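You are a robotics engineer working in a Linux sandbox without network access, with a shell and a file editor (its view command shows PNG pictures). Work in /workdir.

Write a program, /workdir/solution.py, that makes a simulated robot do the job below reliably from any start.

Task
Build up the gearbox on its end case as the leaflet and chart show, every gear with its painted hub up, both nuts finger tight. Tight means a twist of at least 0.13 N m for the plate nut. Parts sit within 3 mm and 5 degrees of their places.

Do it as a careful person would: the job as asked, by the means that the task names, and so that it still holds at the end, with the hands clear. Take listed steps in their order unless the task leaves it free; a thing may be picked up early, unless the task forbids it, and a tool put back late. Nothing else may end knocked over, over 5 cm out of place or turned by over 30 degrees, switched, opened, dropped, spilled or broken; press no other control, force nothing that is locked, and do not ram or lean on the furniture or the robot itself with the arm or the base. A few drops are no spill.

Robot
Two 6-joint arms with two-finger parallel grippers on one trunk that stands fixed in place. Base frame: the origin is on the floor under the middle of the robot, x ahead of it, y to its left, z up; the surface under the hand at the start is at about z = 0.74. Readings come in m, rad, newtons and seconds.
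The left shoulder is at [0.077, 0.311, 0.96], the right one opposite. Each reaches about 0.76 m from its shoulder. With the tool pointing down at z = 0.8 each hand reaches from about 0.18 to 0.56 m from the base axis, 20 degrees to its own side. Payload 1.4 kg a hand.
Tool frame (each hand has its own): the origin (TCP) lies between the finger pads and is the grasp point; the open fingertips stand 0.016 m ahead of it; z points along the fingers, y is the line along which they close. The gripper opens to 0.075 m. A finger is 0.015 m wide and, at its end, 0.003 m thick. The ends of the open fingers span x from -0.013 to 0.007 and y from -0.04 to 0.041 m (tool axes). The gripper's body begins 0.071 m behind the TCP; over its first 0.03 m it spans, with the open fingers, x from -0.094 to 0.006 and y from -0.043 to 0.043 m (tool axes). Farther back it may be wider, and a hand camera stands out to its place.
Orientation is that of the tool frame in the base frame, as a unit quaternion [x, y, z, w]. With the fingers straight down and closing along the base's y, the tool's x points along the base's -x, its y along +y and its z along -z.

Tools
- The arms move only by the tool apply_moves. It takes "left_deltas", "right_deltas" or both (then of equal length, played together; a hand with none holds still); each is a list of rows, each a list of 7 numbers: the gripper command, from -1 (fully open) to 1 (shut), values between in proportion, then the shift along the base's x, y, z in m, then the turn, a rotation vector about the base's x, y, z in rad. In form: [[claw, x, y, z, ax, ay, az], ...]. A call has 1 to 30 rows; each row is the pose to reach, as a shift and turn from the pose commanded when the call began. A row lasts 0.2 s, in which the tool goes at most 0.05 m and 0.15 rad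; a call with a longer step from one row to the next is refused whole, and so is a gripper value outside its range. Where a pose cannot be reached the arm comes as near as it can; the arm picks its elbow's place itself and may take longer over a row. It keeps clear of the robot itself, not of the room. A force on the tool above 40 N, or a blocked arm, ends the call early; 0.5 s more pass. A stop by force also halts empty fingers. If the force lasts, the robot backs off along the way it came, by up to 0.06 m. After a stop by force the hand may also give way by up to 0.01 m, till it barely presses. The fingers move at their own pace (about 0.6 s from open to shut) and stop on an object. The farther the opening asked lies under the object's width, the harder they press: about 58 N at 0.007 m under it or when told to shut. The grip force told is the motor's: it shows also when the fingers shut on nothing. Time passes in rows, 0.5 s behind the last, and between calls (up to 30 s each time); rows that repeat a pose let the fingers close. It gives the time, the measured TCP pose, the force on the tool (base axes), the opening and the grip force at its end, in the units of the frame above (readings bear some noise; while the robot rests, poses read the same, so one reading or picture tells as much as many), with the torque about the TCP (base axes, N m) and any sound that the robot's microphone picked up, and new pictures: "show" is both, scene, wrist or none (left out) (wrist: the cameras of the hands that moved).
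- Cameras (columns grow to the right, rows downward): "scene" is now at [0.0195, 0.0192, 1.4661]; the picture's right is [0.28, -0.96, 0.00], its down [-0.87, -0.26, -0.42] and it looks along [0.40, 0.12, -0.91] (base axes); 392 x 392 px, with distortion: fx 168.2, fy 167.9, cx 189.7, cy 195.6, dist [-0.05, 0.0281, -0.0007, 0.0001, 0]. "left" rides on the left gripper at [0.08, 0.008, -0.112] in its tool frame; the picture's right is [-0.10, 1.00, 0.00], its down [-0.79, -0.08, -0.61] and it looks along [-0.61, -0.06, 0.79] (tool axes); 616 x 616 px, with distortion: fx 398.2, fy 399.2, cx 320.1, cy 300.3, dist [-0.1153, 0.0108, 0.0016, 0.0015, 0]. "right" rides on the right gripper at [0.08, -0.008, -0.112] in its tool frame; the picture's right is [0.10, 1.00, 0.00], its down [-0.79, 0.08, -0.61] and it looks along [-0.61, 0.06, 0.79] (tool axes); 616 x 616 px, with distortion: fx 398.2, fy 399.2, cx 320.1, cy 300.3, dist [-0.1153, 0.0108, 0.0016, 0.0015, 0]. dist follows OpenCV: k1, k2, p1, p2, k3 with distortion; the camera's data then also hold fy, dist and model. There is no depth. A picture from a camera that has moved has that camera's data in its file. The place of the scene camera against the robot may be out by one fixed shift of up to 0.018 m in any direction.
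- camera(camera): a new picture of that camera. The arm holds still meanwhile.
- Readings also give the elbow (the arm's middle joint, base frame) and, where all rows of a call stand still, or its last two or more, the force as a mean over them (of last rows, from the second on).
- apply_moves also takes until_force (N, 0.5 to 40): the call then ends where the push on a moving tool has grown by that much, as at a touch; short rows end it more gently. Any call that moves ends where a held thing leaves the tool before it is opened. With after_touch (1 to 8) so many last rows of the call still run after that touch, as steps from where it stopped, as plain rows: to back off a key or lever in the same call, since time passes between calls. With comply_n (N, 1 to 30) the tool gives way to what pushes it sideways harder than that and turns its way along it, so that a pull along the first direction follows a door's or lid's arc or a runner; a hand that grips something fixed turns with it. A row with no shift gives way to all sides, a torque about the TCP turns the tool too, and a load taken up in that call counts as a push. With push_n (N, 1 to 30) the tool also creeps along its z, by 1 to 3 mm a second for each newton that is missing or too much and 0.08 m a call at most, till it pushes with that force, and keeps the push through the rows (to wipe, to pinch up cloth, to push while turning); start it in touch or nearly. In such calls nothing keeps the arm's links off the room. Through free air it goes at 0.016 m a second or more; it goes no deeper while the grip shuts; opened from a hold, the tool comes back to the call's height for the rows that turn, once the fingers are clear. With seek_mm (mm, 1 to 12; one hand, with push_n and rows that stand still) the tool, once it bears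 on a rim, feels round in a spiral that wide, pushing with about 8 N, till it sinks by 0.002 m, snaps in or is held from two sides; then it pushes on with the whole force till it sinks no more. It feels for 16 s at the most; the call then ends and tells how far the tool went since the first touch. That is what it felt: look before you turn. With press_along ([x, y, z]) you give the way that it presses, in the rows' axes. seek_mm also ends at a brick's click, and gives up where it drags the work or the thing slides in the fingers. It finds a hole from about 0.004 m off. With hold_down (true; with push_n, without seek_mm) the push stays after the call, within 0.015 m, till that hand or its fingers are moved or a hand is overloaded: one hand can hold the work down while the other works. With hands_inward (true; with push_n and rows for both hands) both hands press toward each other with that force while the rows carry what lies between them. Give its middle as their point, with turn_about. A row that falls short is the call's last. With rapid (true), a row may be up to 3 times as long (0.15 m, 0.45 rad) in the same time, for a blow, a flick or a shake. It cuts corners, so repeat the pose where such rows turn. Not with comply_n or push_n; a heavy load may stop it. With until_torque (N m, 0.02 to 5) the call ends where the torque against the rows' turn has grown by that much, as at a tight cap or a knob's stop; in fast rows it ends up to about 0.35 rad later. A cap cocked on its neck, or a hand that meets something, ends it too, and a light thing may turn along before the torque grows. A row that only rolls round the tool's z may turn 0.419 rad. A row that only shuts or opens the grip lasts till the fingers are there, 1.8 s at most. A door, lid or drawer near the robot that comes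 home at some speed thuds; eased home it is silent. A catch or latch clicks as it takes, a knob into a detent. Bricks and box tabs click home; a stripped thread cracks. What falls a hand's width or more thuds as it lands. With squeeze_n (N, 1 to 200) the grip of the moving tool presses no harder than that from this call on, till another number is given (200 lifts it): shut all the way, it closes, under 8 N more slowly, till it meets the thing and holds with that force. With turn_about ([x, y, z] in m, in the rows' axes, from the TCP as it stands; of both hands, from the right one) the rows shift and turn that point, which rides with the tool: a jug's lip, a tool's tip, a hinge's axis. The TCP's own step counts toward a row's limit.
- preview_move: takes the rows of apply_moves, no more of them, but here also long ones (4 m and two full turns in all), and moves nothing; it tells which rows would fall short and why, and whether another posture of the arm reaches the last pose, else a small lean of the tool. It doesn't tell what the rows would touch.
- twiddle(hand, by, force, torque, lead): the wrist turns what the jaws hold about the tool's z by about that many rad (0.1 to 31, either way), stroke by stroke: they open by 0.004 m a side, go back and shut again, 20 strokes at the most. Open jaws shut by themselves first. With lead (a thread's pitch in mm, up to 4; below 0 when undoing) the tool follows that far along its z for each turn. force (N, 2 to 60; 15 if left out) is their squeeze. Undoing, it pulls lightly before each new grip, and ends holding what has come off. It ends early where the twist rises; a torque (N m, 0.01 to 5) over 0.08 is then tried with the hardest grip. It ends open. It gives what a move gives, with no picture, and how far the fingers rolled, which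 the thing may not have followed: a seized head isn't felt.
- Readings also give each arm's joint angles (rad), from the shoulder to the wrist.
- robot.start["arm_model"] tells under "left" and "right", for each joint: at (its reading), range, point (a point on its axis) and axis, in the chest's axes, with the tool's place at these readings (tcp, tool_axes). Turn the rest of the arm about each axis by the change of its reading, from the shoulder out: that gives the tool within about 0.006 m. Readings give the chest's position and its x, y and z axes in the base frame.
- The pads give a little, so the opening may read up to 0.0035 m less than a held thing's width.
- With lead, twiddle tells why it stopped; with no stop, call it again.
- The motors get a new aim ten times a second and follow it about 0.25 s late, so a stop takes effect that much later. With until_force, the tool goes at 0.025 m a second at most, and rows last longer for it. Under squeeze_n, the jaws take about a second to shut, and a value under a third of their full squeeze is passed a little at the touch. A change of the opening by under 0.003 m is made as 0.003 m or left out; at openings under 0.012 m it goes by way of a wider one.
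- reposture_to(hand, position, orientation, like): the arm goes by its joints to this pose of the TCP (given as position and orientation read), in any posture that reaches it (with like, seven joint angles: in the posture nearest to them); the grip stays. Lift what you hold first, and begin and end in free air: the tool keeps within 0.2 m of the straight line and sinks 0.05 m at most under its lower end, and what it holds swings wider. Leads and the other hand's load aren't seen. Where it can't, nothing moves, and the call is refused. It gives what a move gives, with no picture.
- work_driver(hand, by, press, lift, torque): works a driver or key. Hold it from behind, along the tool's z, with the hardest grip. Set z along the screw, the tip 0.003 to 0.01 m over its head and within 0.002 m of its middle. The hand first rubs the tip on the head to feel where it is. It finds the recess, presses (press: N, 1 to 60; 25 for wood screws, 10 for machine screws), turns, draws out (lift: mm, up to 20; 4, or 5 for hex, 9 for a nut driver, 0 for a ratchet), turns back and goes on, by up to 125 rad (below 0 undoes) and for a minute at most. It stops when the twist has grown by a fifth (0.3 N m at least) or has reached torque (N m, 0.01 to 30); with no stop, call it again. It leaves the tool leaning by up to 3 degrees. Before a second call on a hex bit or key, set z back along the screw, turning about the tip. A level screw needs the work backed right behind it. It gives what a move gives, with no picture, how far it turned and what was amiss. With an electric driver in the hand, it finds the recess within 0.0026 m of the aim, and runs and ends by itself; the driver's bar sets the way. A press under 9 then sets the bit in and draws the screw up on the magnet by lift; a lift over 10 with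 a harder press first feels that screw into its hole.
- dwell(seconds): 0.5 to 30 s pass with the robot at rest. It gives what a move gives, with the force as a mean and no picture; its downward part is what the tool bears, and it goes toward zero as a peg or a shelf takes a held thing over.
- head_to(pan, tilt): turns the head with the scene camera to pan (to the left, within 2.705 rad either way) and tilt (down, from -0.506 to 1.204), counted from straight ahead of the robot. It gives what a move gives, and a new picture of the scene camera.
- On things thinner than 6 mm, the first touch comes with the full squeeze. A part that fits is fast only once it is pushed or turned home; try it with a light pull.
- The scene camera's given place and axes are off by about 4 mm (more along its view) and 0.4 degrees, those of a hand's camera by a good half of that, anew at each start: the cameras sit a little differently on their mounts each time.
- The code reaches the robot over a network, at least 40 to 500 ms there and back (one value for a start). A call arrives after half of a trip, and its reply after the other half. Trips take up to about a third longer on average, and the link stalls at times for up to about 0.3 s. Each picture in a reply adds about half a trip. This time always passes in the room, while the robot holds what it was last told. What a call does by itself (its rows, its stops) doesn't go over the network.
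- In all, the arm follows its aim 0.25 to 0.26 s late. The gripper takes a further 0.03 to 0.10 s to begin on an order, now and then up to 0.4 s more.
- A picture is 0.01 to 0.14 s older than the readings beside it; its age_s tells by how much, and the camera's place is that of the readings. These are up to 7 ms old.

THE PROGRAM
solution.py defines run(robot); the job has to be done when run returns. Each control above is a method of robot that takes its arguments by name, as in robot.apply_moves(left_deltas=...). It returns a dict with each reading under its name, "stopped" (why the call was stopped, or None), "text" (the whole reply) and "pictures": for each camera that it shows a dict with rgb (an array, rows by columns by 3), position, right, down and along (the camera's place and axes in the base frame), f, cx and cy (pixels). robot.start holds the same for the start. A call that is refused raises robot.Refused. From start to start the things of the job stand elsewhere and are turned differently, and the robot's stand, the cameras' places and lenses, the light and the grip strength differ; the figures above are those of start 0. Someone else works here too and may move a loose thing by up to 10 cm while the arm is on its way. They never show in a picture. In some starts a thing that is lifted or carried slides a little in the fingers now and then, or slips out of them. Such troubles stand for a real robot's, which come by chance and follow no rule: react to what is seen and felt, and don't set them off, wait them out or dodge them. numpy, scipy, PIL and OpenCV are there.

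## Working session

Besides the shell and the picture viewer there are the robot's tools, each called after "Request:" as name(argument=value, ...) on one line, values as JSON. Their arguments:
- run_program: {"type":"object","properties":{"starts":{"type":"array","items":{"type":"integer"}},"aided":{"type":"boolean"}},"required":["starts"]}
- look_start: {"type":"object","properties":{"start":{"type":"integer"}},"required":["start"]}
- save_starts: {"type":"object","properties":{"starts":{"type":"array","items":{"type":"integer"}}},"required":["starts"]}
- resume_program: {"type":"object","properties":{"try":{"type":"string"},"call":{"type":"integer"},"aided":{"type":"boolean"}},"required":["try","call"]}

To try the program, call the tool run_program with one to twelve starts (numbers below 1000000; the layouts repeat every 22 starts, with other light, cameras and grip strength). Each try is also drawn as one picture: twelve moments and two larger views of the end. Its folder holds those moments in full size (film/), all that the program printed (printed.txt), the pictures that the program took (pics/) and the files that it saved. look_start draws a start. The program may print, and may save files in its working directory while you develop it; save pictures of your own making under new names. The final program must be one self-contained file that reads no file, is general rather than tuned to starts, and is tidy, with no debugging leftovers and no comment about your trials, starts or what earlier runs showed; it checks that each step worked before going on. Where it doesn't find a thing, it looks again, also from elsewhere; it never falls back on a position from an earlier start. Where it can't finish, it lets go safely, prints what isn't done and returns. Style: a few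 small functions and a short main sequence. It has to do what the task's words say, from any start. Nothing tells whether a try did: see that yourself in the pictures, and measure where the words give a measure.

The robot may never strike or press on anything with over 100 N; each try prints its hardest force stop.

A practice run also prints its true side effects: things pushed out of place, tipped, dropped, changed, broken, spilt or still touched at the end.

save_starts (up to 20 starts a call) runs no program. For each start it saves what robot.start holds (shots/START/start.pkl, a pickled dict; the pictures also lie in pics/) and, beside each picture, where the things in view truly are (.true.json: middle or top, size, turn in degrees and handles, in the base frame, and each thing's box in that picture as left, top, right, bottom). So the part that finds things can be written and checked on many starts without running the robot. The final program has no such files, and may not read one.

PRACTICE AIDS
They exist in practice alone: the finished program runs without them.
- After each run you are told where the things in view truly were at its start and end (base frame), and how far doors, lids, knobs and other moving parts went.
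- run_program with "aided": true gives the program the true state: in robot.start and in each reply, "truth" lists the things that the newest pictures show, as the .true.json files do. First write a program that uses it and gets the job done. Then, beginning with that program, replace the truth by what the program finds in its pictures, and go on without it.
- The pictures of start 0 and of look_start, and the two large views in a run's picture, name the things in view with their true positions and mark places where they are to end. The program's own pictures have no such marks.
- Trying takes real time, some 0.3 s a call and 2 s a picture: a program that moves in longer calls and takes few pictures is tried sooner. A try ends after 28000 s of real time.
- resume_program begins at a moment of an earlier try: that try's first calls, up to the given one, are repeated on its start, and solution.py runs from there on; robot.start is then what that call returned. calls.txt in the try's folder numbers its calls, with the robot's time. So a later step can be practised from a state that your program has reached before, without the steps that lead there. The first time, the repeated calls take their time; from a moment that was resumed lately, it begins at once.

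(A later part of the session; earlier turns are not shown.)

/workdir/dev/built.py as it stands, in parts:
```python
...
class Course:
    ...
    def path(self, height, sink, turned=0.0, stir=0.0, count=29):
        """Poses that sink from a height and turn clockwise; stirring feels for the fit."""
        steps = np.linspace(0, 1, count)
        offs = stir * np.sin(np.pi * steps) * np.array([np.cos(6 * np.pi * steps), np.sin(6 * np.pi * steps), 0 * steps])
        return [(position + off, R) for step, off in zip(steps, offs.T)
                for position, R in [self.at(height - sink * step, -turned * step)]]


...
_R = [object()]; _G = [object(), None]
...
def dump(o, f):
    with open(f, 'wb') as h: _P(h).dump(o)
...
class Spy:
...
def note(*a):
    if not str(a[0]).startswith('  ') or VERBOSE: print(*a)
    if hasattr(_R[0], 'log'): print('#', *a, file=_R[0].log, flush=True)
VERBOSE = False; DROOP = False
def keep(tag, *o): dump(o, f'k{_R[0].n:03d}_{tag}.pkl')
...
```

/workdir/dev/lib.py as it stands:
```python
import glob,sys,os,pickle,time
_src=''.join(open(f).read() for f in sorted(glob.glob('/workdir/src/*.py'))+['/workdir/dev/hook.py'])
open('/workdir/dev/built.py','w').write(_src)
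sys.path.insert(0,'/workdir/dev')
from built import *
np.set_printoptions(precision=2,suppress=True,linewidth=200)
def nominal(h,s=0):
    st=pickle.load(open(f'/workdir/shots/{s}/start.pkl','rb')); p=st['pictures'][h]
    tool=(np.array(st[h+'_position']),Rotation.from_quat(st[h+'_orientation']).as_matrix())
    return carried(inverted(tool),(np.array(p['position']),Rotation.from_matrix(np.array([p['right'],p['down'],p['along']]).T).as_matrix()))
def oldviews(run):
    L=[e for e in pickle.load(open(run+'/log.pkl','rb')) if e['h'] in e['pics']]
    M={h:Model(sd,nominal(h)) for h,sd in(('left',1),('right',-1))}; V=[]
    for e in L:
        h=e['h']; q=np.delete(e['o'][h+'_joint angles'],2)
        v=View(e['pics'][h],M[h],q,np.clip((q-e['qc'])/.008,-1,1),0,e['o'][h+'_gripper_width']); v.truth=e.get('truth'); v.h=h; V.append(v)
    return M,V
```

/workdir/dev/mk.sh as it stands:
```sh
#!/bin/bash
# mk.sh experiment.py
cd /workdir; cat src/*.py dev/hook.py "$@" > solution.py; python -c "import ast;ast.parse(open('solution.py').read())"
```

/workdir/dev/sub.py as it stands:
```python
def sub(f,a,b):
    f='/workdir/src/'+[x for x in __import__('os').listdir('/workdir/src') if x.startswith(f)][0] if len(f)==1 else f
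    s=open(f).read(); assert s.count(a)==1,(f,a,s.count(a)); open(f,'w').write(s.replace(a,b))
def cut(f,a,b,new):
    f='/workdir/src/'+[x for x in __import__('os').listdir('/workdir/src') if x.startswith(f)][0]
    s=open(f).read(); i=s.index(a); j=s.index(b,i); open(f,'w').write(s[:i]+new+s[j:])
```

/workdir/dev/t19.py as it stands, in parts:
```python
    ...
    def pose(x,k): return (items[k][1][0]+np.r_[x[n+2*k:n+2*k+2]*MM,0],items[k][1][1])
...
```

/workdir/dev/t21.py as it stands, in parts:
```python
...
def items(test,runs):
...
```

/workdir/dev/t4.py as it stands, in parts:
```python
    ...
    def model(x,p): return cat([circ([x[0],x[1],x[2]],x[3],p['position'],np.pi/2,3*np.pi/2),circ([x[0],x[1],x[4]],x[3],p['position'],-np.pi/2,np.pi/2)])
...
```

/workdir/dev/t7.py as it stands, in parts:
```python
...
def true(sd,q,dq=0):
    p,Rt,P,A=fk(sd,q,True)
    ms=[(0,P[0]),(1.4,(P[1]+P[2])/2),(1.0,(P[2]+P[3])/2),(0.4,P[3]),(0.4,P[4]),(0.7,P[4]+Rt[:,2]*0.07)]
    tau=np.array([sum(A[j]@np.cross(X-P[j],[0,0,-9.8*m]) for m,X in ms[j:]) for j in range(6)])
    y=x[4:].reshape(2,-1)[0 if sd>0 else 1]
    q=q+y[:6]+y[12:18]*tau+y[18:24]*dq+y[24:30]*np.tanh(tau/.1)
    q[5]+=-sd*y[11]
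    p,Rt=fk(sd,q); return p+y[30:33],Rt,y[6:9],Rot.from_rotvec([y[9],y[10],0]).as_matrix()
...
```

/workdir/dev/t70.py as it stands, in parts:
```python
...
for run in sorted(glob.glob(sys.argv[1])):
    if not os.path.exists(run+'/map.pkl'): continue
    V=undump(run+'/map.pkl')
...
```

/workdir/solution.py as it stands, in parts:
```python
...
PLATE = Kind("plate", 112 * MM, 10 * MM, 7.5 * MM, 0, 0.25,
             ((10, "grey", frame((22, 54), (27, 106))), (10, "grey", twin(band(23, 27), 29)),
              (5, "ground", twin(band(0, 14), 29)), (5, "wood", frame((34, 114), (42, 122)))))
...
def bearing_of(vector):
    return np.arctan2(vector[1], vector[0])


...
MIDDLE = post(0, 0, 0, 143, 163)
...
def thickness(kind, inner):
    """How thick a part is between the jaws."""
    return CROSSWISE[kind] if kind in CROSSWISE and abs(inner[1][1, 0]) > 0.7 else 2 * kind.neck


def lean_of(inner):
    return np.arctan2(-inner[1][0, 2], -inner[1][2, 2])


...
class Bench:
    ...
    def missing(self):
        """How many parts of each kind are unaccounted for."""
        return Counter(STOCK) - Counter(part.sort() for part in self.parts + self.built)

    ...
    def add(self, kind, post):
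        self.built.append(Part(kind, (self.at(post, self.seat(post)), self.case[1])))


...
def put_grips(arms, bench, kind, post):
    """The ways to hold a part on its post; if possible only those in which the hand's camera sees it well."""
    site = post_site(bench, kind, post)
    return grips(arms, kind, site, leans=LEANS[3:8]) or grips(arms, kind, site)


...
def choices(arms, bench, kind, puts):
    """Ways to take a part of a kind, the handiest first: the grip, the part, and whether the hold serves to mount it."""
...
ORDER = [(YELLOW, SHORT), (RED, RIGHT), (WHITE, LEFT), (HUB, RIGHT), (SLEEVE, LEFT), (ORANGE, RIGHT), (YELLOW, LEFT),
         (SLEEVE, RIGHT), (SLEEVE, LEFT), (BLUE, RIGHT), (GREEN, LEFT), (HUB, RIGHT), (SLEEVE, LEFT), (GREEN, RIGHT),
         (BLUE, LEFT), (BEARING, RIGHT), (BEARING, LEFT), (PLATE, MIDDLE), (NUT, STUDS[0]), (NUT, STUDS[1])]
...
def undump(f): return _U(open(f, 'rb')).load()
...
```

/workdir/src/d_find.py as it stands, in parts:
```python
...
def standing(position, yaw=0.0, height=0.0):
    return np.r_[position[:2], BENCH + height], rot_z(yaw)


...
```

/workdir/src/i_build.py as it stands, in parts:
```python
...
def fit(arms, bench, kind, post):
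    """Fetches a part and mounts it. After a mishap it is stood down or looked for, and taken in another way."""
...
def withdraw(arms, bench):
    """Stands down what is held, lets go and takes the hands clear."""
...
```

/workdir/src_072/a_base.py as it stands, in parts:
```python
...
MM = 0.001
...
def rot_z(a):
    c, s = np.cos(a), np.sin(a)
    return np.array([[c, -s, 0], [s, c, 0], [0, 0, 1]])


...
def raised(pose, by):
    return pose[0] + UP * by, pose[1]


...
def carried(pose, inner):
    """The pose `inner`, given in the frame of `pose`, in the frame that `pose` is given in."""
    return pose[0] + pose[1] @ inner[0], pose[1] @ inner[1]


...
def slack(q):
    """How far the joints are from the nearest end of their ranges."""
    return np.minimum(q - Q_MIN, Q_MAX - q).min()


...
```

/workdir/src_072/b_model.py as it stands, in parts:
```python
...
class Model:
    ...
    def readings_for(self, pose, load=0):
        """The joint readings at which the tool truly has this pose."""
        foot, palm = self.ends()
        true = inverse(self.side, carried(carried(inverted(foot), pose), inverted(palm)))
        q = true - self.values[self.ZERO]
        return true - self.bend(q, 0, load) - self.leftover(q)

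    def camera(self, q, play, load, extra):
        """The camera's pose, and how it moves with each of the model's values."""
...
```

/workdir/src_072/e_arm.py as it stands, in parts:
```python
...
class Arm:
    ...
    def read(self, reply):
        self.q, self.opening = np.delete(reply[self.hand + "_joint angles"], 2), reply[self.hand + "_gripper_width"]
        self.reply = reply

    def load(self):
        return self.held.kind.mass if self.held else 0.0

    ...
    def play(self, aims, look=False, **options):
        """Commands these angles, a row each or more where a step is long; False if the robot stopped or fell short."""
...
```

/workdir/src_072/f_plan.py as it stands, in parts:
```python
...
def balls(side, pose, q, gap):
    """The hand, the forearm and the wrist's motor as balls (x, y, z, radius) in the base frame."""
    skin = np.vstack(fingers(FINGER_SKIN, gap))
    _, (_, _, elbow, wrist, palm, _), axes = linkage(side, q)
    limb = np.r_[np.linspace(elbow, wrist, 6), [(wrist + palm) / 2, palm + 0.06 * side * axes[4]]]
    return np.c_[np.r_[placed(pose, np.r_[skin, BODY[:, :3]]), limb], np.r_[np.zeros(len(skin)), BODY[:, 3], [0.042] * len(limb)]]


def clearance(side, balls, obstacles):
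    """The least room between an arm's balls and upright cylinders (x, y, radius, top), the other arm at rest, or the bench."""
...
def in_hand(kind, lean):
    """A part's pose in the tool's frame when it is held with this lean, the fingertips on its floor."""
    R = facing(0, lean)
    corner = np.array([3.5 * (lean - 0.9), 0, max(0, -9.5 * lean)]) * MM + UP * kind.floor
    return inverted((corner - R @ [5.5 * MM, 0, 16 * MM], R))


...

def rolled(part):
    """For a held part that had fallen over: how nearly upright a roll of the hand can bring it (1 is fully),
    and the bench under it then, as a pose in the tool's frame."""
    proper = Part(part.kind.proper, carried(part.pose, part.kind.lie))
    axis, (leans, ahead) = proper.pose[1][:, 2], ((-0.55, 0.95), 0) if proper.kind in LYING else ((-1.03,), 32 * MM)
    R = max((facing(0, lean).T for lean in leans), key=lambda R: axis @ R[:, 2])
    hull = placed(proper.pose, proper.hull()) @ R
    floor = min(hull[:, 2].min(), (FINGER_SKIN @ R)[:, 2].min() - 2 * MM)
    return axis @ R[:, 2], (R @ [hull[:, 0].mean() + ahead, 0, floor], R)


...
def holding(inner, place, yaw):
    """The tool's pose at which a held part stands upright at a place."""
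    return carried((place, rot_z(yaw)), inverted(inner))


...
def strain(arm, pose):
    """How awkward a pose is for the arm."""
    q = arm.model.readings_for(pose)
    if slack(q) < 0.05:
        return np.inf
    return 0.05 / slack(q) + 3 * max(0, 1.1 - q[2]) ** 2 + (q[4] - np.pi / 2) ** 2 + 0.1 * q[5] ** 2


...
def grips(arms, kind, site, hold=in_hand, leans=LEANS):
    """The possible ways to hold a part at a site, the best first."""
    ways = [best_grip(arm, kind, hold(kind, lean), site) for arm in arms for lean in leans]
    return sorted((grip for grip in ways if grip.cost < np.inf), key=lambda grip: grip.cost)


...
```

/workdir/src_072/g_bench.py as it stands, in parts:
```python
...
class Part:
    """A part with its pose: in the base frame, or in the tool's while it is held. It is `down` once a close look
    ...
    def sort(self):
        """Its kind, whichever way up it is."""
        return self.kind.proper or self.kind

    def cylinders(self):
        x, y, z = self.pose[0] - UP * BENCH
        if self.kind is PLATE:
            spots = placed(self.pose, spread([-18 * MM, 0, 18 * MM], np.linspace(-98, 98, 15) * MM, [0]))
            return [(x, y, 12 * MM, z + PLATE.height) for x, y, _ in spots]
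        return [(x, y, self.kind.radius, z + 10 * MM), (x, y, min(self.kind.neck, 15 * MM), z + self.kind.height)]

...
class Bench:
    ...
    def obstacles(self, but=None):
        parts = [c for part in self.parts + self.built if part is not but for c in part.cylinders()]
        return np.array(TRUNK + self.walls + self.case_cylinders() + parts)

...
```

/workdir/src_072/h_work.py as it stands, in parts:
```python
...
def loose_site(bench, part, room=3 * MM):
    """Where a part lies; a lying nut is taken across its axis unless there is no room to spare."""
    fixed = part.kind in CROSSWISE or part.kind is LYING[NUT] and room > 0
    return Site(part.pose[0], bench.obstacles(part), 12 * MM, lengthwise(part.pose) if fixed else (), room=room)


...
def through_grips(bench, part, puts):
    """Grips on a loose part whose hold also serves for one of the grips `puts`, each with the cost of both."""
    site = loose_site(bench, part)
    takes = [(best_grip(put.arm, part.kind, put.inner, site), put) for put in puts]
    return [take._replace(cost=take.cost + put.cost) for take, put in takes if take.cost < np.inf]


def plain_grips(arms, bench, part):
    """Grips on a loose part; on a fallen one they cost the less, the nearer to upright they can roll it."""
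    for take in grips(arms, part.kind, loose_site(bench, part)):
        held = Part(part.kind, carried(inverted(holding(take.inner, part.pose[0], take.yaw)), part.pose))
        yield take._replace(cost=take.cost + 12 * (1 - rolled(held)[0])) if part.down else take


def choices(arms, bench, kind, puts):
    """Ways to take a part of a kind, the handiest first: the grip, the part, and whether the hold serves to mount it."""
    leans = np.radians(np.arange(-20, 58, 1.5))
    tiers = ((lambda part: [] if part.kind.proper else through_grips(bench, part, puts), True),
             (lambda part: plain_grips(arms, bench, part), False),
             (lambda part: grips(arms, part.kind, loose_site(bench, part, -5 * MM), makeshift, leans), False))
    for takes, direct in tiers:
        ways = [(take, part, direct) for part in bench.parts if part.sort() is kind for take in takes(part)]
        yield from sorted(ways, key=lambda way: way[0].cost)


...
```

```bash
cd /workdir && cp dev/final_072.txt solution.py && ls runs/073_start20 && cat dev/top.py | head -60; cat > dev/t90.py <<'E'
from lib import *
f=glob.glob('/workdir/runs/073_start20/k*_state.pkl')[0]
arms,bench=undump(f)
plate=[p for p in bench.parts if p.kind is PLATE][0]
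print('case',bench.case[0],np.degrees(bearing_of(bench.case[1][:,0])),'plate',plate.pose[0],np.degrees(bearing_of(plate.pose[1][:,0])))
print(bench.missing())
W=np.array(bench.walls); print(W[::3,:2].T)
def rep(tag):
    puts=put_grips(arms,bench,PLATE,MIDDLE)
    ways=list(choices(arms,bench,PLATE,puts))
    print(tag,len(ways),[(w[0].arm.hand,round(np.degrees(lean_of(w[0].inner))),round(np.degrees(w[0].yaw)),round(w[0].cost,1),w[2],round(thickness(PLATE,w[0].inner)*1e3)) for w in ways])
rep('start')
for kind,post in ORDER[:17]:
    bench.parts.remove([p for p in bench.parts if p.kind is kind][0]); bench.add(kind,post)
rep('built')
E
cd dev && python t90.py
```

```text
calls.txt
film
film.png
k020_state.pkl
log.txt
map.pkl
pics
printed.txt
solution.py
import sys; sys.path.insert(0,'/workdir/dev')
from lib import *
import built
def top(bench,views,cell=1.5e-3,h=8):
    plan=Plan(views,*AREA,cell); tot=np.zeros(plan.shape+(3,),np.float32); seen=np.zeros(plan.shape,np.float32)
    for v,part,px,w in plan.sights(h):
            tot[part]+=v.sample(v.colours(),px)*(w**2)[...,None]; seen[part]+=w**2
    im=np.ascontiguousarray(np.clip(tot/(seen[...,None]+1e-12)*210,0,255).astype(np.uint8))
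    for x,y,r,t in bench.obstacles(): cv2.circle(im,plan.cells((x,y)).tolist(),int(r/cell),(255,0,255),1)
    cv2.polylines(im,[plan.cells(bench.outline)],True,(0,255,255),1)
    return im[::-1,::-1,::-1]
if __name__=='__main__':
    ims=[]
    for r in sys.argv[2:]:
        arms,bench=undump(glob.glob(r+'/k*_state.pkl')[0]); ims.append(top(bench,[g.view for g in bench.grains]))
    while len(ims)%2: ims.append(ims[0]*0)
    cv2.imwrite(sys.argv[1],np.vstack([np.hstack(ims[i:i+2]) for i in range(0,len(ims),2)]))
case [0.51 0.11 0.74] 0.4657476510077839 plate [0.67 0.03 0.74] 14.999999999999998
Counter()
[[ 0.67  0.77  0.75  0.74  0.75  0.88  0.78  0.76  0.76  0.77  0.77  0.77  0.77  0.77  0.78  0.78  0.78  0.78  0.79  0.79  0.79  0.79  0.79  0.79  0.8   0.8   0.8   0.8   0.81  0.81  0.81  0.81
   0.81  0.82  0.82  0.83  0.77  0.77  0.77  0.77  0.77  0.77  0.77  0.77  0.77  0.78  0.78  0.78  0.78  0.78  0.78  0.78  0.78  0.78  0.78  0.78  0.79  0.79  0.79  0.79  0.79  0.79  0.79  0.79
   0.81  0.91  0.88  0.88  0.88  0.88  0.88  0.9 ]
 [-0.55 -0.54 -0.52 -0.51 -0.49 -0.34 -0.33 -0.31 -0.3  -0.28 -0.27 -0.25 -0.24 -0.22 -0.21 -0.19 -0.18 -0.16 -0.15 -0.13 -0.12 -0.1  -0.09 -0.07 -0.06 -0.04 -0.03 -0.01  0.01  0.02  0.03  0.05
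   0.06  0.08  0.09  0.12  0.14  0.15  0.17  0.18  0.2   0.21  0.23  0.24  0.26  0.28  0.29  0.3   0.32  0.33  0.35  0.36  0.38  0.4   0.41  0.42  0.44  0.46  0.47  0.48  0.5   0.51  0.53  0.54
   0.56  0.59  0.6   0.62  0.64  0.65  0.67  0.68]]
start 0 []
built 0 []
```

```bash
cd /workdir && python dev/top.py pics/m.png runs/073_start20 && python - <<'E'
import cv2
im=cv2.imread('/workdir/pics/m.png'); im=im[:, :im.shape[1]//2]; cv2.imwrite('/workdir/pics/m.png',cv2.resize(im,None,fx=1.4,fy=1.4))
E
cat >> dev/t90.py <<'E'
def why(hold,name):
    site=loose_site(bench,plate)
    for arm in arms:
        for lean in np.radians([20,30,35,40,44,48,51,54,57]):
            inner=hold(PLATE,lean); out=[]
            for yaw in site.yaws:
                pose=holding(inner,site.place,yaw); q=arm.model.readings_for(pose)
                s=max(strain(arm,raised(pose,by)) for by in (0,site.rise))
                if slack(q)>-0.3:
                    B=balls(arm.side,pose,q,thickness(PLATE,inner)+site.spare)
                    out.append((round(np.degrees(yaw)),round(s,1),q.round(2),round(1e3*clearance(arm.side,B,site.obstacles))))
            print(name,arm.hand,round(np.degrees(lean)),out)
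why(in_hand,'web'); why(makeshift,'cross')
E
cd dev && python t90.py | tail -36
```

```text
web left 20 [(15, inf, array([0.46, 1.43, 0.38, 1.06, 1.81, 0.63]), 13)]
web left 30 [(15, inf, array([0.49, 1.44, 0.38, 0.92, 1.93, 0.63]), 1)]
web left 35 [(15, inf, array([0.51, 1.46, 0.38, 0.84, 1.99, 0.62]), -3)]
web left 40 [(15, inf, array([0.52, 1.47, 0.38, 0.76, 2.05, 0.6 ]), -5)]
web left 44 [(15, inf, array([0.54, 1.48, 0.38, 0.68, 2.1 , 0.59]), -5)]
web left 48 [(15, inf, array([0.55, 1.5 , 0.38, 0.61, 2.15, 0.57]), -5)]
web left 51 [(15, inf, array([0.56, 1.48, 0.46, 0.51, 2.18, 0.55]), -13)]
web left 54 [(15, np.float64(1.3), array([0.57, 1.4 , 0.65, 0.34, 2.22, 0.53]), -19)]
web left 57 [(15, np.float64(1.0), array([0.58, 1.36, 0.77, 0.21, 2.25, 0.5 ]), -25)]
web right 20 [(15, inf, array([0.5 , 1.43, 0.39, 1.02, 1.64, 0.19]), 13)]
web right 30 [(15, inf, array([0.51, 1.45, 0.39, 0.83, 1.69, 0.18]), 1)]
web right 35 [(15, inf, array([0.52, 1.46, 0.39, 0.73, 1.71, 0.17]), -3)]
web right 40 [(15, inf, array([0.53, 1.48, 0.39, 0.63, 1.73, 0.16]), -5)]
web right 44 [(15, inf, array([0.53, 1.49, 0.39, 0.55, 1.75, 0.16]), -5)]
web right 48 [(15, inf, array([0.54, 1.51, 0.39, 0.46, 1.77, 0.15]), -5)]
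web right 51 [(15, np.float64(1.6), array([0.54, 1.47, 0.52, 0.32, 1.78, 0.14]), -13)]
web right 54 [(15, np.float64(0.6), array([0.54, 1.39, 0.72, 0.15, 1.79, 0.13]), -17)]
web right 57 [(15, np.float64(0.4), array([0.55, 1.35, 0.85, 0.01, 1.81, 0.12]), -17)]
cross left 20 [(15, inf, array([ 0.42,  1.43,  0.38,  1.12,  1.32, -0.91]), 31), (195, inf, array([0.46, 1.44, 0.38, 1.56, 1.85, 2.26]), 18)]
cross left 30 [(15, inf, array([ 0.38,  1.44,  0.38,  1.  ,  1.17, -0.91]), 34)]
cross left 35 [(15, inf, array([ 0.36,  1.45,  0.38,  0.94,  1.1 , -0.91]), 32)]
cross left 40 [(15, inf, array([ 0.34,  1.47,  0.38,  0.87,  1.03, -0.9 ]), 31)]
cross left 44 [(15, inf, array([ 0.32,  1.48,  0.38,  0.81,  0.97, -0.88]), 26)]
cross left 48 [(15, inf, array([ 0.31,  1.49,  0.38,  0.75,  0.91, -0.86]), 16)]
cross left 51 [(15, inf, array([ 0.3 ,  1.51,  0.38,  0.69,  0.86, -0.84]), 8)]
cross left 54 [(15, inf, array([ 0.29,  1.52,  0.38,  0.64,  0.82, -0.82]), 0)]
cross left 57 [(15, inf, array([ 0.27,  1.54,  0.38,  0.58,  0.78, -0.8 ]), -8)]
cross right 20 [(15, inf, array([0.52, 1.43, 0.39, 1.45, 1.9 , 1.81]), 19), (195, inf, array([ 0.47,  1.43,  0.39,  1.28,  1.22, -1.39]), 39)]
cross right 30 [(15, inf, array([0.57, 1.44, 0.39, 1.52, 2.06, 1.88]), -6), (195, inf, array([ 0.43,  1.44,  0.39,  1.25,  1.05, -1.42]), 40)]
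cross right 35 [(15, inf, array([0.59, 1.45, 0.39, 1.56, 2.14, 1.92]), -19), (195, inf, array([ 0.41,  1.45,  0.39,  1.24,  0.96, -1.44]), 41)]
cross right 40 [(15, inf, array([0.61, 1.46, 0.39, 1.6 , 2.21, 1.97]), -32), (195, inf, array([ 0.38,  1.46,  0.39,  1.23,  0.87, -1.45]), 37)]
cross right 44 [(15, inf, array([0.62, 1.47, 0.39, 1.64, 2.27, 2.01]), -40), (195, inf, array([ 0.37,  1.47,  0.39,  1.22,  0.8 , -1.47]), 26)]
cross right 48 [(15, inf, array([0.64, 1.48, 0.39, 1.69, 2.32, 2.06]), -43), (195, inf, array([ 0.35,  1.48,  0.39,  1.21,  0.73, -1.48]), 16)]
cross right 51 [(15, inf, array([0.65, 1.49, 0.39, 1.73, 2.37, 2.1 ]), -40), (195, inf, array([ 0.34,  1.48,  0.39,  1.21,  0.68, -1.49]), 8)]
cross right 54 [(15, inf, array([0.66, 1.5 , 0.39, 1.77, 2.4 , 2.14]), -35), (195, inf, array([ 0.33,  1.49,  0.39,  1.2 ,  0.63, -1.5 ]), 0)]
cross right 57 [(195, inf, array([ 0.32,  1.5 ,  0.39,  1.2 ,  0.57, -1.51]), -8)]
```

View /workdir/pics/m.png

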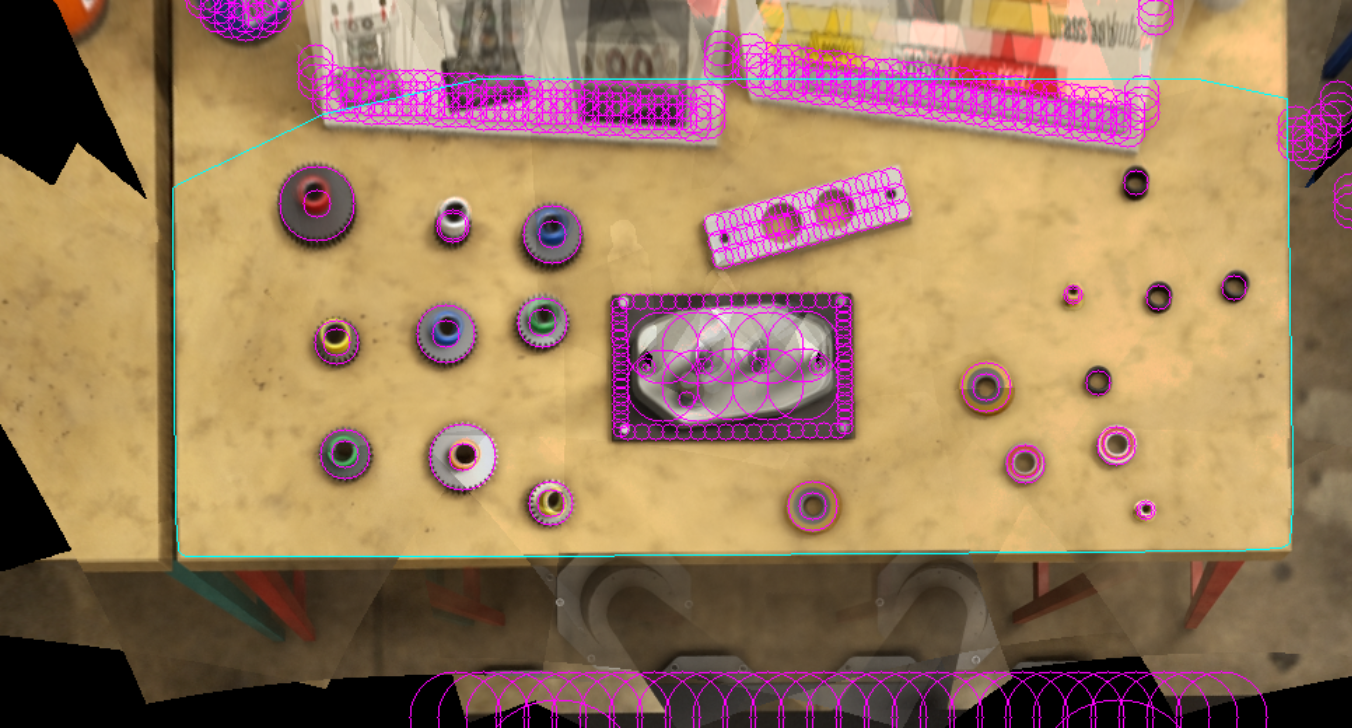

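```bash
cd /workdir && ls shots | tr '\n' ' '; python - <<'E'
import json,glob,os
import numpy as np
allp=[]
for d in sorted(glob.glob('/workdir/shots/*'),key=lambda s:int(s.split('/')[-1])):
    T={}
    for f in glob.glob(d+'/pics/*.true.json'):
        j=json.load(open(f))
        L=j if isinstance(j,list) else j.get('things',j)
        for t in L:
            p=t.get('middle') or t.get('top')
            T[(t['name'],tuple(np.round(p,3)))]=t
    pl=[(k[1][:2],t.get('turn',t.get('turned'))) for k,t in T.items() if 'plate' in k[0] and 'nut' not in k[0]]
    ca=[k[1][:2] for k,t in T.items() if 'case' in k[0]]
    print(d.split('/')[-1],[(tuple(map(float,a)),b) for a,b in pl],[tuple(map(float,a)) for a in ca])
print(t)
E
nproc; ls -d runs/*/map.pkl | sed 's/.*_start//; s/\/map.pkl//' | sort -n | uniq | awk '{print $1%22}' | sort -n | uniq -c | tr '\n' ' '
```

```text
0 1 10 11 12 13 14 15 16 17 18 19 2 3 4 5 6 7 72 8 9 2
      4 0       4 1       4 2       4 3       4 4       4 5       4 6       4 7       4 8       4 9       4 10       4 11       4 12       4 13       4 14       4 15       4 16       4 17       4 18       4 19       1 20 Traceback (most recent call last):
  File "<stdin>", line 11, in <module>
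    return _wrapfunc(a, 'round', decimals=decimals, out=out)
    return _wrapit(obj, method, *args, **kwds)
    result = getattr(arr, method)(*args, **kwds)
TypeError: unsupported operand type(s) for *: 'NoneType' and 'float'
```

```bash
cd /workdir && python - <<'E'
import json,glob,os
import numpy as np
allp=[]
for d in sorted(glob.glob('/workdir/shots/*'),key=lambda s:int(s.split('/')[-1])):
    T={}
    for f in glob.glob(d+'/pics/*.true.json'):
        j=json.load(open(f))
        L=j if isinstance(j,list) else j.get('things',j)
        for t in L:
            p=t.get('middle') or t.get('top')
            if p: T[(t['name'],tuple(np.round(p,3)))]=t
    pl=[(k[1][:2],[v for a,v in t.items() if 'turn' in a]) for k,t in T.items() if 'plate' in k[0] and 'nut' not in k[0]]
    ca=[k[1][:2] for k,t in T.items() if 'case' in k[0]]
    print(d.split('/')[-1],[(tuple(map(float,a)),b) for a,b in pl],[tuple(map(float,a)) for a in ca])
print(t)
E
ls -d runs/*/map.pkl | tail -40 | tr '\n' ' '
```

```text
0 [] []
1 [] []
2 [] []
3 [] []
4 [] []
5 [] []
6 [] []
7 [] []
8 [] []
9 [] []
10 [] []
11 [] []
12 [] []
13 [] []
14 [] []
15 [] []
16 [] []
17 [] []
18 [] []
19 [] []
72 [] []
{'name': 'bearing plate', 'centre': [0.335, 0.038, 0.745], 'size': [0.216, 0.056, 0.01], 'yaw': 171.0, 'tilt': 0, 'foot_top_z': [0.74, 0.75], 'box': [-28, 189, -13, 231]}
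runs/062_start102/map.pkl runs/062_start103/map.pkl runs/062_start104/map.pkl runs/062_start105/map.pkl runs/062_start93/map.pkl runs/062_start95/map.pkl runs/062_start96/map.pkl runs/062_start97/map.pkl runs/062_start98/map.pkl runs/062_start99/map.pkl runs/064_start106/map.pkl runs/064_start107/map.pkl runs/064_start110/map.pkl runs/064_start111/map.pkl runs/064_start112/map.pkl runs/064_start113/map.pkl runs/064_start114/map.pkl runs/064_start115/map.pkl runs/064_start116/map.pkl runs/064_start117/map.pkl runs/064_start118/map.pkl runs/064_start119/map.pkl runs/068_start120/map.pkl runs/068_start121/map.pkl runs/068_start122/map.pkl runs/068_start123/map.pkl runs/068_start124/map.pkl runs/068_start125/map.pkl runs/068_start126/map.pkl runs/068_start127/map.pkl runs/068_start128/map.pkl runs/068_start129/map.pkl runs/068_start132/map.pkl runs/068_start133/map.pkl runs/070_start1/map.pkl runs/070_start4/map.pkl runs/070_start7/map.pkl runs/071_start7/map.pkl runs/071_start9/map.pkl runs/073_start20/map.pkl 
```

```bash
cd /workdir && python - <<'E'
import json,glob,os,pickle
import numpy as np, cv2
im=np.full((560,1250,3),255,np.uint8); A=[]
for d in sorted(glob.glob('/workdir/shots/*'),key=lambda s:int(s.split('/')[-1]))[:20]:
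    T={}
    for f in glob.glob(d+'/pics/*.true.json'):
        j=json.load(open(f))
        L=j if isinstance(j,list) else j.get('things',j)
        for t in L:
            p=t.get('centre')
            if p: T[(t['name'],tuple(np.round(p,3).tolist()))]=t
    pl=[(k[1][:2],t['yaw']) for k,t in T.items() if k[0]=='bearing plate']
    ca=[k[1][:2] for k,t in T.items() if 'case' in k[0]]
    print(d.split('/')[-1],pl,ca)
    A.append(T)
print(set(k[0] for k in T))
import collections
R=collections.defaultdict(list)
for T in A:
    for k in T: R[k[0]].append(k[1][:2])
for n,v in R.items():
    v=np.array(v); print(n,len(v),v.min(0),v.max(0))
pickle.dump(A,open('/workdir/dev/truths.pkl','wb'))
E
```

```text
0 [] []
1 [((0.537, -0.067), 10.0)] []
2 [] []
3 [] []
4 [] []
5 [] []
6 [] []
7 [] []
8 [] []
9 [] []
10 [] []
11 [] []
12 [] []
13 [] []
14 [] []
15 [] []
16 [] []
17 [] []
18 [] []
19 [] []
{'twenty-seven tooth gear', 'sealed bearing', 'thirty-one tooth gear', 'twenty-three tooth gear', 'spacer sleeve', 'eighteen tooth gear', 'synchro hub', 'thirty-five tooth gear'}
eighteen tooth gear 18 [0.442 0.22 ] [0.714 0.552]
forty tooth gear 19 [0.282 0.413] [0.666 0.72 ]
twenty-three tooth gear 40 [0.26  0.173] [0.542 0.645]
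spacer sleeve 77 [ 0.226 -0.456] [0.718 0.19 ]
synchro hub 39 [ 0.26  -0.426] [0.711 0.158]
thirty-five tooth gear 20 [0.255 0.303] [0.447 0.519]
twenty-seven tooth gear 40 [0.273 0.215] [0.578 0.657]
thirty-one tooth gear 40 [ 0.413 -0.072] [0.692 0.529]
sealed bearing 26 [ 0.255 -0.44 ] [0.654 0.082]
bearing plate 1 [ 0.537 -0.067] [ 0.537 -0.067]
```

```bash
cd /workdir && cat > dev/t91.py <<'E'
from lib import *
import built
built._G[1]=None
class _Fast(built._U):
    def persistent_load(s,p):
        return [] if p[0]=='grains' else super().persistent_load(p)
def fast(f): return _Fast(open(f,'rb')).load()
def layouts():
    S={}
    for d in sorted(glob.glob('/workdir/runs/06[248]_start*'))+sorted(glob.glob('/workdir/runs/07[3-9]_start*')):
        f=sorted(glob.glob(d+'/k*_state.pkl'))
        if f and os.path.exists(d+'/map.pkl'): S[int(d.split('start')[1])%22]=f[0]
    return dict(sorted(S.items()))
if __name__=='__main__':
  for n,f in layouts().items():
    arms,bench=fast(f); out=[]
    plate=[p for p in bench.parts if p.kind is PLATE]
    for kind,post in ORDER:
        puts=put_grips(arms,bench,kind,post)
        ways=list(islice(choices(arms,bench,kind,puts),1))
        if not ways or not ways[0][2]:
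            ways=list(choices(arms,bench,kind,puts))
            out.append((kind.name,len(ways),[p.pose[0][:2].round(2).tolist() for p in bench.parts if p.kind is kind]))
        c=[ways[0][1]] if ways else [p for p in bench.parts if p.kind is kind]
        if c: bench.parts.remove(c[0])
        bench.add(kind,post)
    print(n,'case',bench.case[0][:2],[(p.pose[0][:2],round(np.degrees(bearing_of(p.pose[1][:,0])))) for p in plate],out,flush=True)
E
cd dev && time python t91.py
```

```text
0 case [0.4  0.21] [(array([0.58, 0.15]), -9)] [('sleeve', 63, [[0.27, -0.26]]), ('nut', 34, [[0.63, -0.07]])]
1 case [0.49 0.11] [(array([ 0.53, -0.07]), -81)] [('sleeve', 56, [[0.59, -0.15], [0.71, -0.19]]), ('sleeve', 15, [[0.71, -0.19]]), ('bearing', 63, [[0.56, -0.43]]), ('plate', 55, [[0.53, -0.07]]), ('nut', 15, [[0.69, -0.11]])]
2 case [0.49 0.05] [(array([ 0.45, -0.14]), -81)] [('sleeve', 28, [[0.63, 0.03]]), ('nut', 54, [[0.63, -0.09], [0.64, -0.17]])]
3 case [0.5  0.12] [(array([ 0.63, -0.07]), -36)] [('sleeve', 63, [[0.36, -0.37]]), ('blue gear', 20, [[0.69, 0.18]]), ('bearing', 21, [[0.68, -0.29]]), ('plate', 15, [[0.63, -0.07]]), ('nut', 35, [[0.61, -0.23]])]
4 case [0.44 0.21] [(array([0.47, 0.02]), -90)] [('brass hub', 142, [[0.3, -0.2], [0.53, -0.32]]), ('brass hub', 79, [[0.3, -0.2]]), ('sleeve', 75, [[0.5, -0.2]]), ('bearing', 63, [[0.33, -0.28]]), ('plate', 76, [[0.47, 0.02]]), ('nut', 31, [[0.65, -0.01]])]
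5 case [0.49 0.16] [(array([ 0.48, -0.04]), -87)] [('white gear', 17, [[0.65, 0.55]]), ('sleeve', 97, [[0.7, -0.2], [0.7, -0.31], [0.41, -0.36]]), ('sleeve', 34, [[0.7, -0.2], [0.7, -0.31]]), ('brass hub', 63, [[0.35, -0.29]]), ('sleeve', 16, [[0.7, -0.2]]), ('bearing', 117, [[0.54, -0.23], [0.58, -0.15]]), ('bearing', 53, [[0.58, -0.15]]), ('plate', 74, [[0.48, -0.04]]), ('nut', 77, [[0.45, -0.25]])]
6 case [0.41 0.21] [(array([0.34, 0.04]), 81)] [('sleeve', 26, [[0.62, -0.12]])]
7 case [0.5  0.16] [(array([ 0.59, -0.07]), -90)] [('red gear', 18, [[0.63, 0.62]]), ('brass hub', 70, [[0.55, -0.32], [0.71, 0.1]]), ('brass hub', 7, [[0.71, 0.1]]), ('sleeve', 87, [[0.35, -0.22]]), ('plate', 33, [[0.59, -0.07]]), ('nut', 104, [[0.55, -0.22], [0.61, -0.14]]), ('nut', 37, [[0.61, -0.14]])]
8 case [0.5  0.01] [(array([ 0.49, -0.2 ]), 66)] [('sleeve', 15, [[0.71, -0.22]]), ('nut', 72, [[0.39, -0.41], [0.73, -0.09]]), ('nut', 7, [[0.73, -0.09]])]
9 case [0.49 0.1 ] [(array([ 0.63, -0.07]), -18)] [('sleeve', 126, [[0.56, -0.24], [0.38, -0.43]]), ('sleeve', 63, [[0.38, -0.43]]), ('bearing', 63, [[0.55, -0.33]]), ('plate', 8, [[0.63, -0.07]]), ('nut', 130, [[0.48, -0.44], [0.35, -0.3]])]
10 case [0.41 0.2 ] [(array([ 0.34, -0.02]), 87)] [('sleeve', 137, [[0.46, -0.22], [0.58, -0.2]]), ('sleeve', 60, [[0.58, -0.2]]), ('bearing', 62, [[0.26, -0.3]])]
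11 case [0.51 0.06] [(array([ 0.48, -0.13]), -78)] [('sleeve', 151, [[0.73, -0.2], [0.73, -0.27], [0.36, -0.26], [0.56, -0.41]]), ('sleeve', 25, [[0.73, -0.2], [0.73, -0.27]]), ('sleeve', 12, [[0.73, -0.2]]), ('blue gear', 18, [[0.68, 0.09]]), ('nut', 89, [[0.35, -0.45], [0.67, -0.19]])]
12 case [0.49 0.17] [(array([0.61, 0.02]), 6)] [('sleeve', 189, [[0.49, -0.34], [0.36, -0.3], [0.53, -0.26]]), ('sleeve', 126, [[0.36, -0.3], [0.53, -0.26]]), ('brass hub', 34, [[0.6, -0.17]]), ('sleeve', 63, [[0.36, -0.3]]), ('bearing', 80, [[0.45, -0.22]]), ('nut', 6, [[0.71, -0.05]])]
13 case [0.5 0.2] [(array([0.52, 0.02]), -90)] [('red gear', 2, [[0.69, 0.64]]), ('sleeve', 131, [[0.57, -0.26], [0.54, -0.2]]), ('sleeve', 63, [[0.57, -0.26]]), ('bearing', 80, [[0.43, -0.22]]), ('plate', 57, [[0.52, 0.02]]), ('nut', 96, [[0.35, -0.3], [0.63, -0.11]]), ('nut', 31, [[0.63, -0.11]])]
14 case [0.5  0.12] [(array([ 0.56, -0.15]), 0)] [('white gear', 16, [[0.71, 0.3]]), ('sleeve', 33, [[0.62, -0.0]]), ('bearing', 73, [[0.47, -0.24]]), ('plate', 59, [[0.56, -0.15]]), ('nut', 131, [[0.34, -0.26], [0.48, -0.32]]), ('nut', 66, [[0.34, -0.26]])]
15 case [0.39 0.22] [(array([0.43, 0.01]), -90)] [('sleeve', 130, [[0.22, 0.2], [0.6, -0.04]]), ('sleeve', 87, [[0.22, 0.2]]), ('bearing', 63, [[0.28, -0.25]]), ('nut', 162, [[0.52, -0.19], [0.54, -0.14]])]
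16 case [0.39 0.22] [(array([0.36, 0.02]), 84)] [('sleeve', 108, [[0.22, -0.04], [0.38, -0.28]]), ('sleeve', 42, [[0.22, -0.04]]), ('bearing', 63, [[0.25, -0.24]]), ('plate', 109, [[0.36, 0.02]]), ('nut', 141, [[0.32, -0.22], [0.53, -0.28]]), ('nut', 76, [[0.32, -0.22]])]
17 case [0.45 0.21] [(array([0.44, 0.03]), -87)] [('sleeve', 82, [[0.56, -0.3], [0.67, -0.15]]), ('sleeve', 19, [[0.67, -0.15]]), ('bearing', 36, [[0.62, -0.07]]), ('plate', 86, [[0.44, 0.03]]), ('nut', 150, [[0.4, -0.33], [0.49, -0.18]]), ('nut', 65, [[0.4, -0.33]])]
18 case [0.5  0.15] [(array([ 0.5 , -0.05]), -87)] [('sleeve', 76, [[0.53, -0.18], [0.68, 0.04]]), ('sleeve', 3, [[0.68, 0.04]]), ('blue gear', 19, [[0.69, 0.19]]), ('bearing', 41, [[0.7, -0.3], [0.65, -0.07]]), ('bearing', 19, [[0.7, -0.3]]), ('plate', 69, [[0.5, -0.05]]), ('nut', 65, [[0.37, -0.37]])]
19 case [0.41 0.2 ] [(array([0.33, 0.02]), 87)] [('sleeve', 114, [[0.58, -0.35], [0.25, -0.27]]), ('sleeve', 61, [[0.25, -0.27]]), ('bearing', 66, [[0.35, -0.25]]), ('nut', 55, [[0.59, -0.25]])]
20 case [0.51 0.11] [(array([0.67, 0.03]), 15)] [('red gear', 14, [[0.68, 0.56]]), ('sleeve', 188, [[0.7, -0.32], [0.58, -0.34], [0.59, -0.42], [0.49, -0.28]]), ('sleeve', 62, [[0.7, -0.32], [0.59, -0.42]]), ('sleeve', 17, [[0.7, -0.32]]), ('bearing', 67, [[0.42, -0.3]]), ('plate', 0, [[0.67, 0.03]]), ('nut', 130, [[0.35, -0.33], [0.58, -0.25]]), ('nut', 65, [[0.35, -0.33]])]
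real	8m13.214s
user	8m10.165s
sys	0m2.121s
```

```bash
cd /workdir && cat runs/072_start20/pics/623_left.json | head -c 700; echo; cat > dev/t92.py <<'E'
from t91 import *
arms,bench=fast(layouts()[20])
plate=[p for p in bench.parts if p.kind is PLATE][0]
print(plate.pose[0].round(3).tolist())
for kind,post in ORDER[:17]:
    bench.parts.remove([p for p in bench.parts if p.kind is kind][0]); bench.add(kind,post)
leans = np.radians(np.arange(-20, 58, 1.5))
for s in (0,10,20,30,45,60,80):
    hold=lambda kind,lean: carried(in_hand(kind,lean),(np.array([s*MM,0,0]),rot_z(np.pi/2)))
    for room in (3,-5):
        G=grips(arms,PLATE,loose_site(bench,plate,room*MM),hold,leans)
        print(s,room,len(G),[(g.arm.hand,round(np.degrees(lean_of(g.inner))),round(float(g.cost),1)) for g in G[:6]])
E
cd dev && python t92.py
```

```text
{"position": [0.6225, 0.2209, 0.8128], "right": [0.975, 0.186, 0.1217], "down": [-0.1222, -0.0086, 0.9925], "along": [0.1856, -0.9825, 0.0144], "f": 398.2, "cx": 320.1, "cy": 300.3, "fy": 399.2, "dist": [-0.1153, 0.0108, 0.0016, 0.0015, 0], "model": "radial", "age_s": 0.026}
[0.666, 0.033, 0.74]
0 3 0 []
0 -5 0 []
10 3 0 []
10 -5 0 []
20 3 0 []
20 -5 0 []
30 3 0 []
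30 -5 0 []
45 3 0 []
45 -5 0 []
60 3 0 []
60 -5 2 [('left', 54, 4.5), ('left', 55, 5.8)]
80 3 2 [('left', 51, 2.8), ('left', 52, 2.8)]
80 -5 4 [('left', 51, 2.8), ('left', 52, 2.8), ('left', 54, 3.8), ('left', 55, 5.4)]
```

```bash
cd /workdir/dev && python - <<'E'
from sub import *
sub('f','''def rolled(part):''','''def by_the_end(short, kind, lean):
    """A crosswise hold on a long part, that much short of its middle."""
    return carried(in_hand(kind, lean), (np.array([short, 0, 0]), rot_z(np.pi / 2)))


def rolled(part):''')
sub('h','''    leans = np.radians(np.arange(-20, 58, 1.5))
    tiers = ((lambda part: [] if part.kind.proper else through_grips(bench, part, puts), True),
             (lambda part: plain_grips(arms, bench, part), False),
             (lambda part: grips(arms, part.kind, loose_site(bench, part, -5 * MM), makeshift, leans), False))
    for takes, direct in tiers:
        ways = [(take, part, direct) for part in bench.parts if part.sort() is kind for take in takes(part)]
''','''    holds = [makeshift] + [partial(by_the_end, short * MM) for short in (40, 80) if kind is PLATE]
    tiers = [lambda part: [] if part.kind.proper else through_grips(bench, part, puts), partial(plain_grips, arms, bench),
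             *(partial(awkward_grips, hold, arms, bench) for hold in holds)]
    for takes in tiers:
        ways = [(take, part, takes is tiers[0]) for part in bench.parts if part.sort() is kind for take in takes(part)]
''')
sub('h','''def choices(arms, bench, kind, puts):''','''def awkward_grips(hold, arms, bench, part):
    """Grips on a part that is hard to get at, with no room to spare."""
    return grips(arms, part.kind, loose_site(bench, part, -5 * MM), hold, np.radians(np.arange(-20, 58, 1.5)))


def choices(arms, bench, kind, puts):''')
E
cat > t93.py <<'E'
from t91 import *
rng=np.random.default_rng(int(sys.argv[1])); L=layouts()
im=np.full((700,1400,3),255,np.uint8)
for n in map(int,sys.argv[2:]):
    arms,bench=fast(L[n]); bench.parts=[]
    for kind,post in ORDER[:17]: bench.add(kind,post)
    obs=bench.obstacles(); c=Counter(); k=0
    while k<40:
        pose=standing(np.array([rng.uniform(.56,.72),rng.uniform(-.35,.5)]),rng.uniform(-np.pi/2,np.pi/2))
        part=Part(PLATE,pose); own=np.array(part.cylinders())
        if (cdist(own[:,:2],obs[:,:2])-obs[:,2]-own[:,2:3]).min()<.012: continue
        k+=1; bench.parts=[part]; res='none'
        for name,hold in (('web',in_hand),('mid',makeshift),('40',partial(by_the_end,.04)),('80',partial(by_the_end,.08)),('95',partial(by_the_end,.095))):
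            if awkward_grips(hold,arms,bench,part): res=name; break
        c[res]+=1
        if res in('none','95'): print(n,res,bench.case[0][:2],pose[0][:2],round(np.degrees(bearing_of(pose[1][:,0]))),flush=True)
    print(n,c,flush=True)
E
python -c "import lib"; (timeout 560 python t93.py 0 20 8 > /tmp/a.txt &  sleep 2; timeout 560 python t93.py 1 13 0 > /tmp/b.txt; wait); cat /tmp/a.txt /tmp/b.txt
```

```text
20 95 [0.51 0.11] [0.68 0.02] 16
20 none [0.51 0.11] [0.69 0.15] -4
20 Counter({'web': 27, 'mid': 9, '40': 1, '95': 1, '80': 1, 'none': 1})
8 none [0.5  0.01] [0.62 0.14] 5
8 Counter({'web': 29, 'mid': 9, '40': 1, 'none': 1})
13 none [0.5 0.2] [0.66 0.24] 4
13 Counter({'web': 34, 'mid': 4, 'none': 1, '40': 1})
0 Counter({'web': 39, 'mid': 1})
```

```bash
cd /workdir/dev && python - <<'E'
from sub import *
sub('h','for short in (40, 80)','for short in (40, 70, 95)')
E
cat > e17.py <<'E'
_travel=travel
def travel(arm,bench,pose,look=True):
    _travel(arm,bench,pose,look)
    if arm.held and arm.held.kind is PLATE:
        arm.play([arm.aim],look=True); keep('over',arm.view,arm.held,bench.case,0); _R[0].camera(camera='scene')
def run(robot):
    global VERBOSE
    robot=_R[0]=Spy(robot)
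    arms,bench=undump('/workdir/runs/073_start20/k020_state.pkl')
    for kind,post in ORDER[:17]:
        bench.parts.remove([p for p in bench.parts if p.kind is kind][0]); bench.add(kind,post)
    for arm in arms:
        arm.read(robot.start); arm.aim=arm.q; arm.adrift=True
    try: fit(arms,bench,PLATE,MIDDLE)
    except Exception: note(traceback.format_exc())
    withdraw(arms,bench)
    print('built',len(bench.built),'t',_R[0].t)
E
./mk.sh dev/e17.py
```

```text
(no output)
```

Request:
resume_program(try="072_start20", call=418)

```text
start 20: the program ran to its end; ended at 1263 s after 51 calls; force stops 0; side effects: none; picture: runs/074_start20/film.png
truly, at the start (base frame, m): eighteen tooth gear middle [0.654, 0.407, 0.75], turned -125.0 degrees; twenty-three tooth gear middle [0.531, 0.532, 0.75], turned 102.0 degrees; spacer sleeve middle [0.695, -0.323, 0.745], turned 164.0 degrees; synchro hub middle [0.35, 0.025, 0.745], turned 13.0 degrees; twenty-three tooth gear middle [0.355, 0.305, 0.75], turned 31.0 degrees; thirty-five tooth gear middle [0.405, 0.399, 0.75], turned 22.0 degrees; spacer sleeve middle [0.583, -0.429, 0.745], turned -178.0 degrees; spacer sleeve middle [0.482, -0.281, 0.745], turned 15.0 degrees; twenty-seven tooth gear middle [0.41, 0.524, 0.75], turned -116.0 degrees; thirty-one tooth gear middle [0.537, 0.415, 0.75], turned 133.0 degrees; spacer sleeve middle [0.572, -0.347, 0.745], turned -22.0 degrees; synchro hub middle [0.475, -0.161, 0.745], turned -27.0 degrees; thirty-one tooth gear middle [0.642, 0.301, 0.75], turned -31.0 degrees; twenty-seven tooth gear middle [0.549, 0.312, 0.75], turned 152.0 degrees; sealed bearing middle [0.394, -0.202, 0.746], turned -95.0 degrees; sealed bearing middle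 [0.412, -0.3, 0.746], turned 117.0 degrees
truly, at the end (base frame, m): eighteen tooth gear middle [0.5, 0.139, 0.78], turned -146.0 degrees; forty tooth gear middle [0.5, 0.081, 0.78], turned -9.0 degrees; twenty-three tooth gear middle [0.465, 0.159, 0.78], turned 64.0 degrees; synchro hub middle [0.5, 0.08, 0.795], turned -13.0 degrees; twenty-three tooth gear middle [0.5, 0.139, 0.81], turned 26.0 degrees; thirty-five tooth gear middle [0.5, 0.08, 0.81], turned 13.0 degrees; spacer sleeve middle [0.5, 0.139, 0.795], turned 103.0 degrees; twenty-seven tooth gear middle [0.5, 0.139, 0.84], turned -175.0 degrees; thirty-one tooth gear middle [0.5, 0.081, 0.84], turned 109.0 degrees; synchro hub middle [0.5, 0.081, 0.855], turned -10.0 degrees; thirty-one tooth gear middle [0.5, 0.139, 0.87], turned -52.0 degrees; twenty-seven tooth gear middle [0.5, 0.081, 0.87], turned 121.0 degrees; sealed bearing middle [0.5, 0.081, 0.886], turned -63.0 degrees; sealed bearing middle [0.5, 0.139, 0.886], turned 169.0 degrees; bearing plate middle [0.501, 0.11, 0.888], turned 90.0 degrees; plate nut middle [0.574, -0.255, 0.747], turned -117.0 degrees
  ! 10 ['taken']
  ! 22 ['taken']
built 18 t 1262.7
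```

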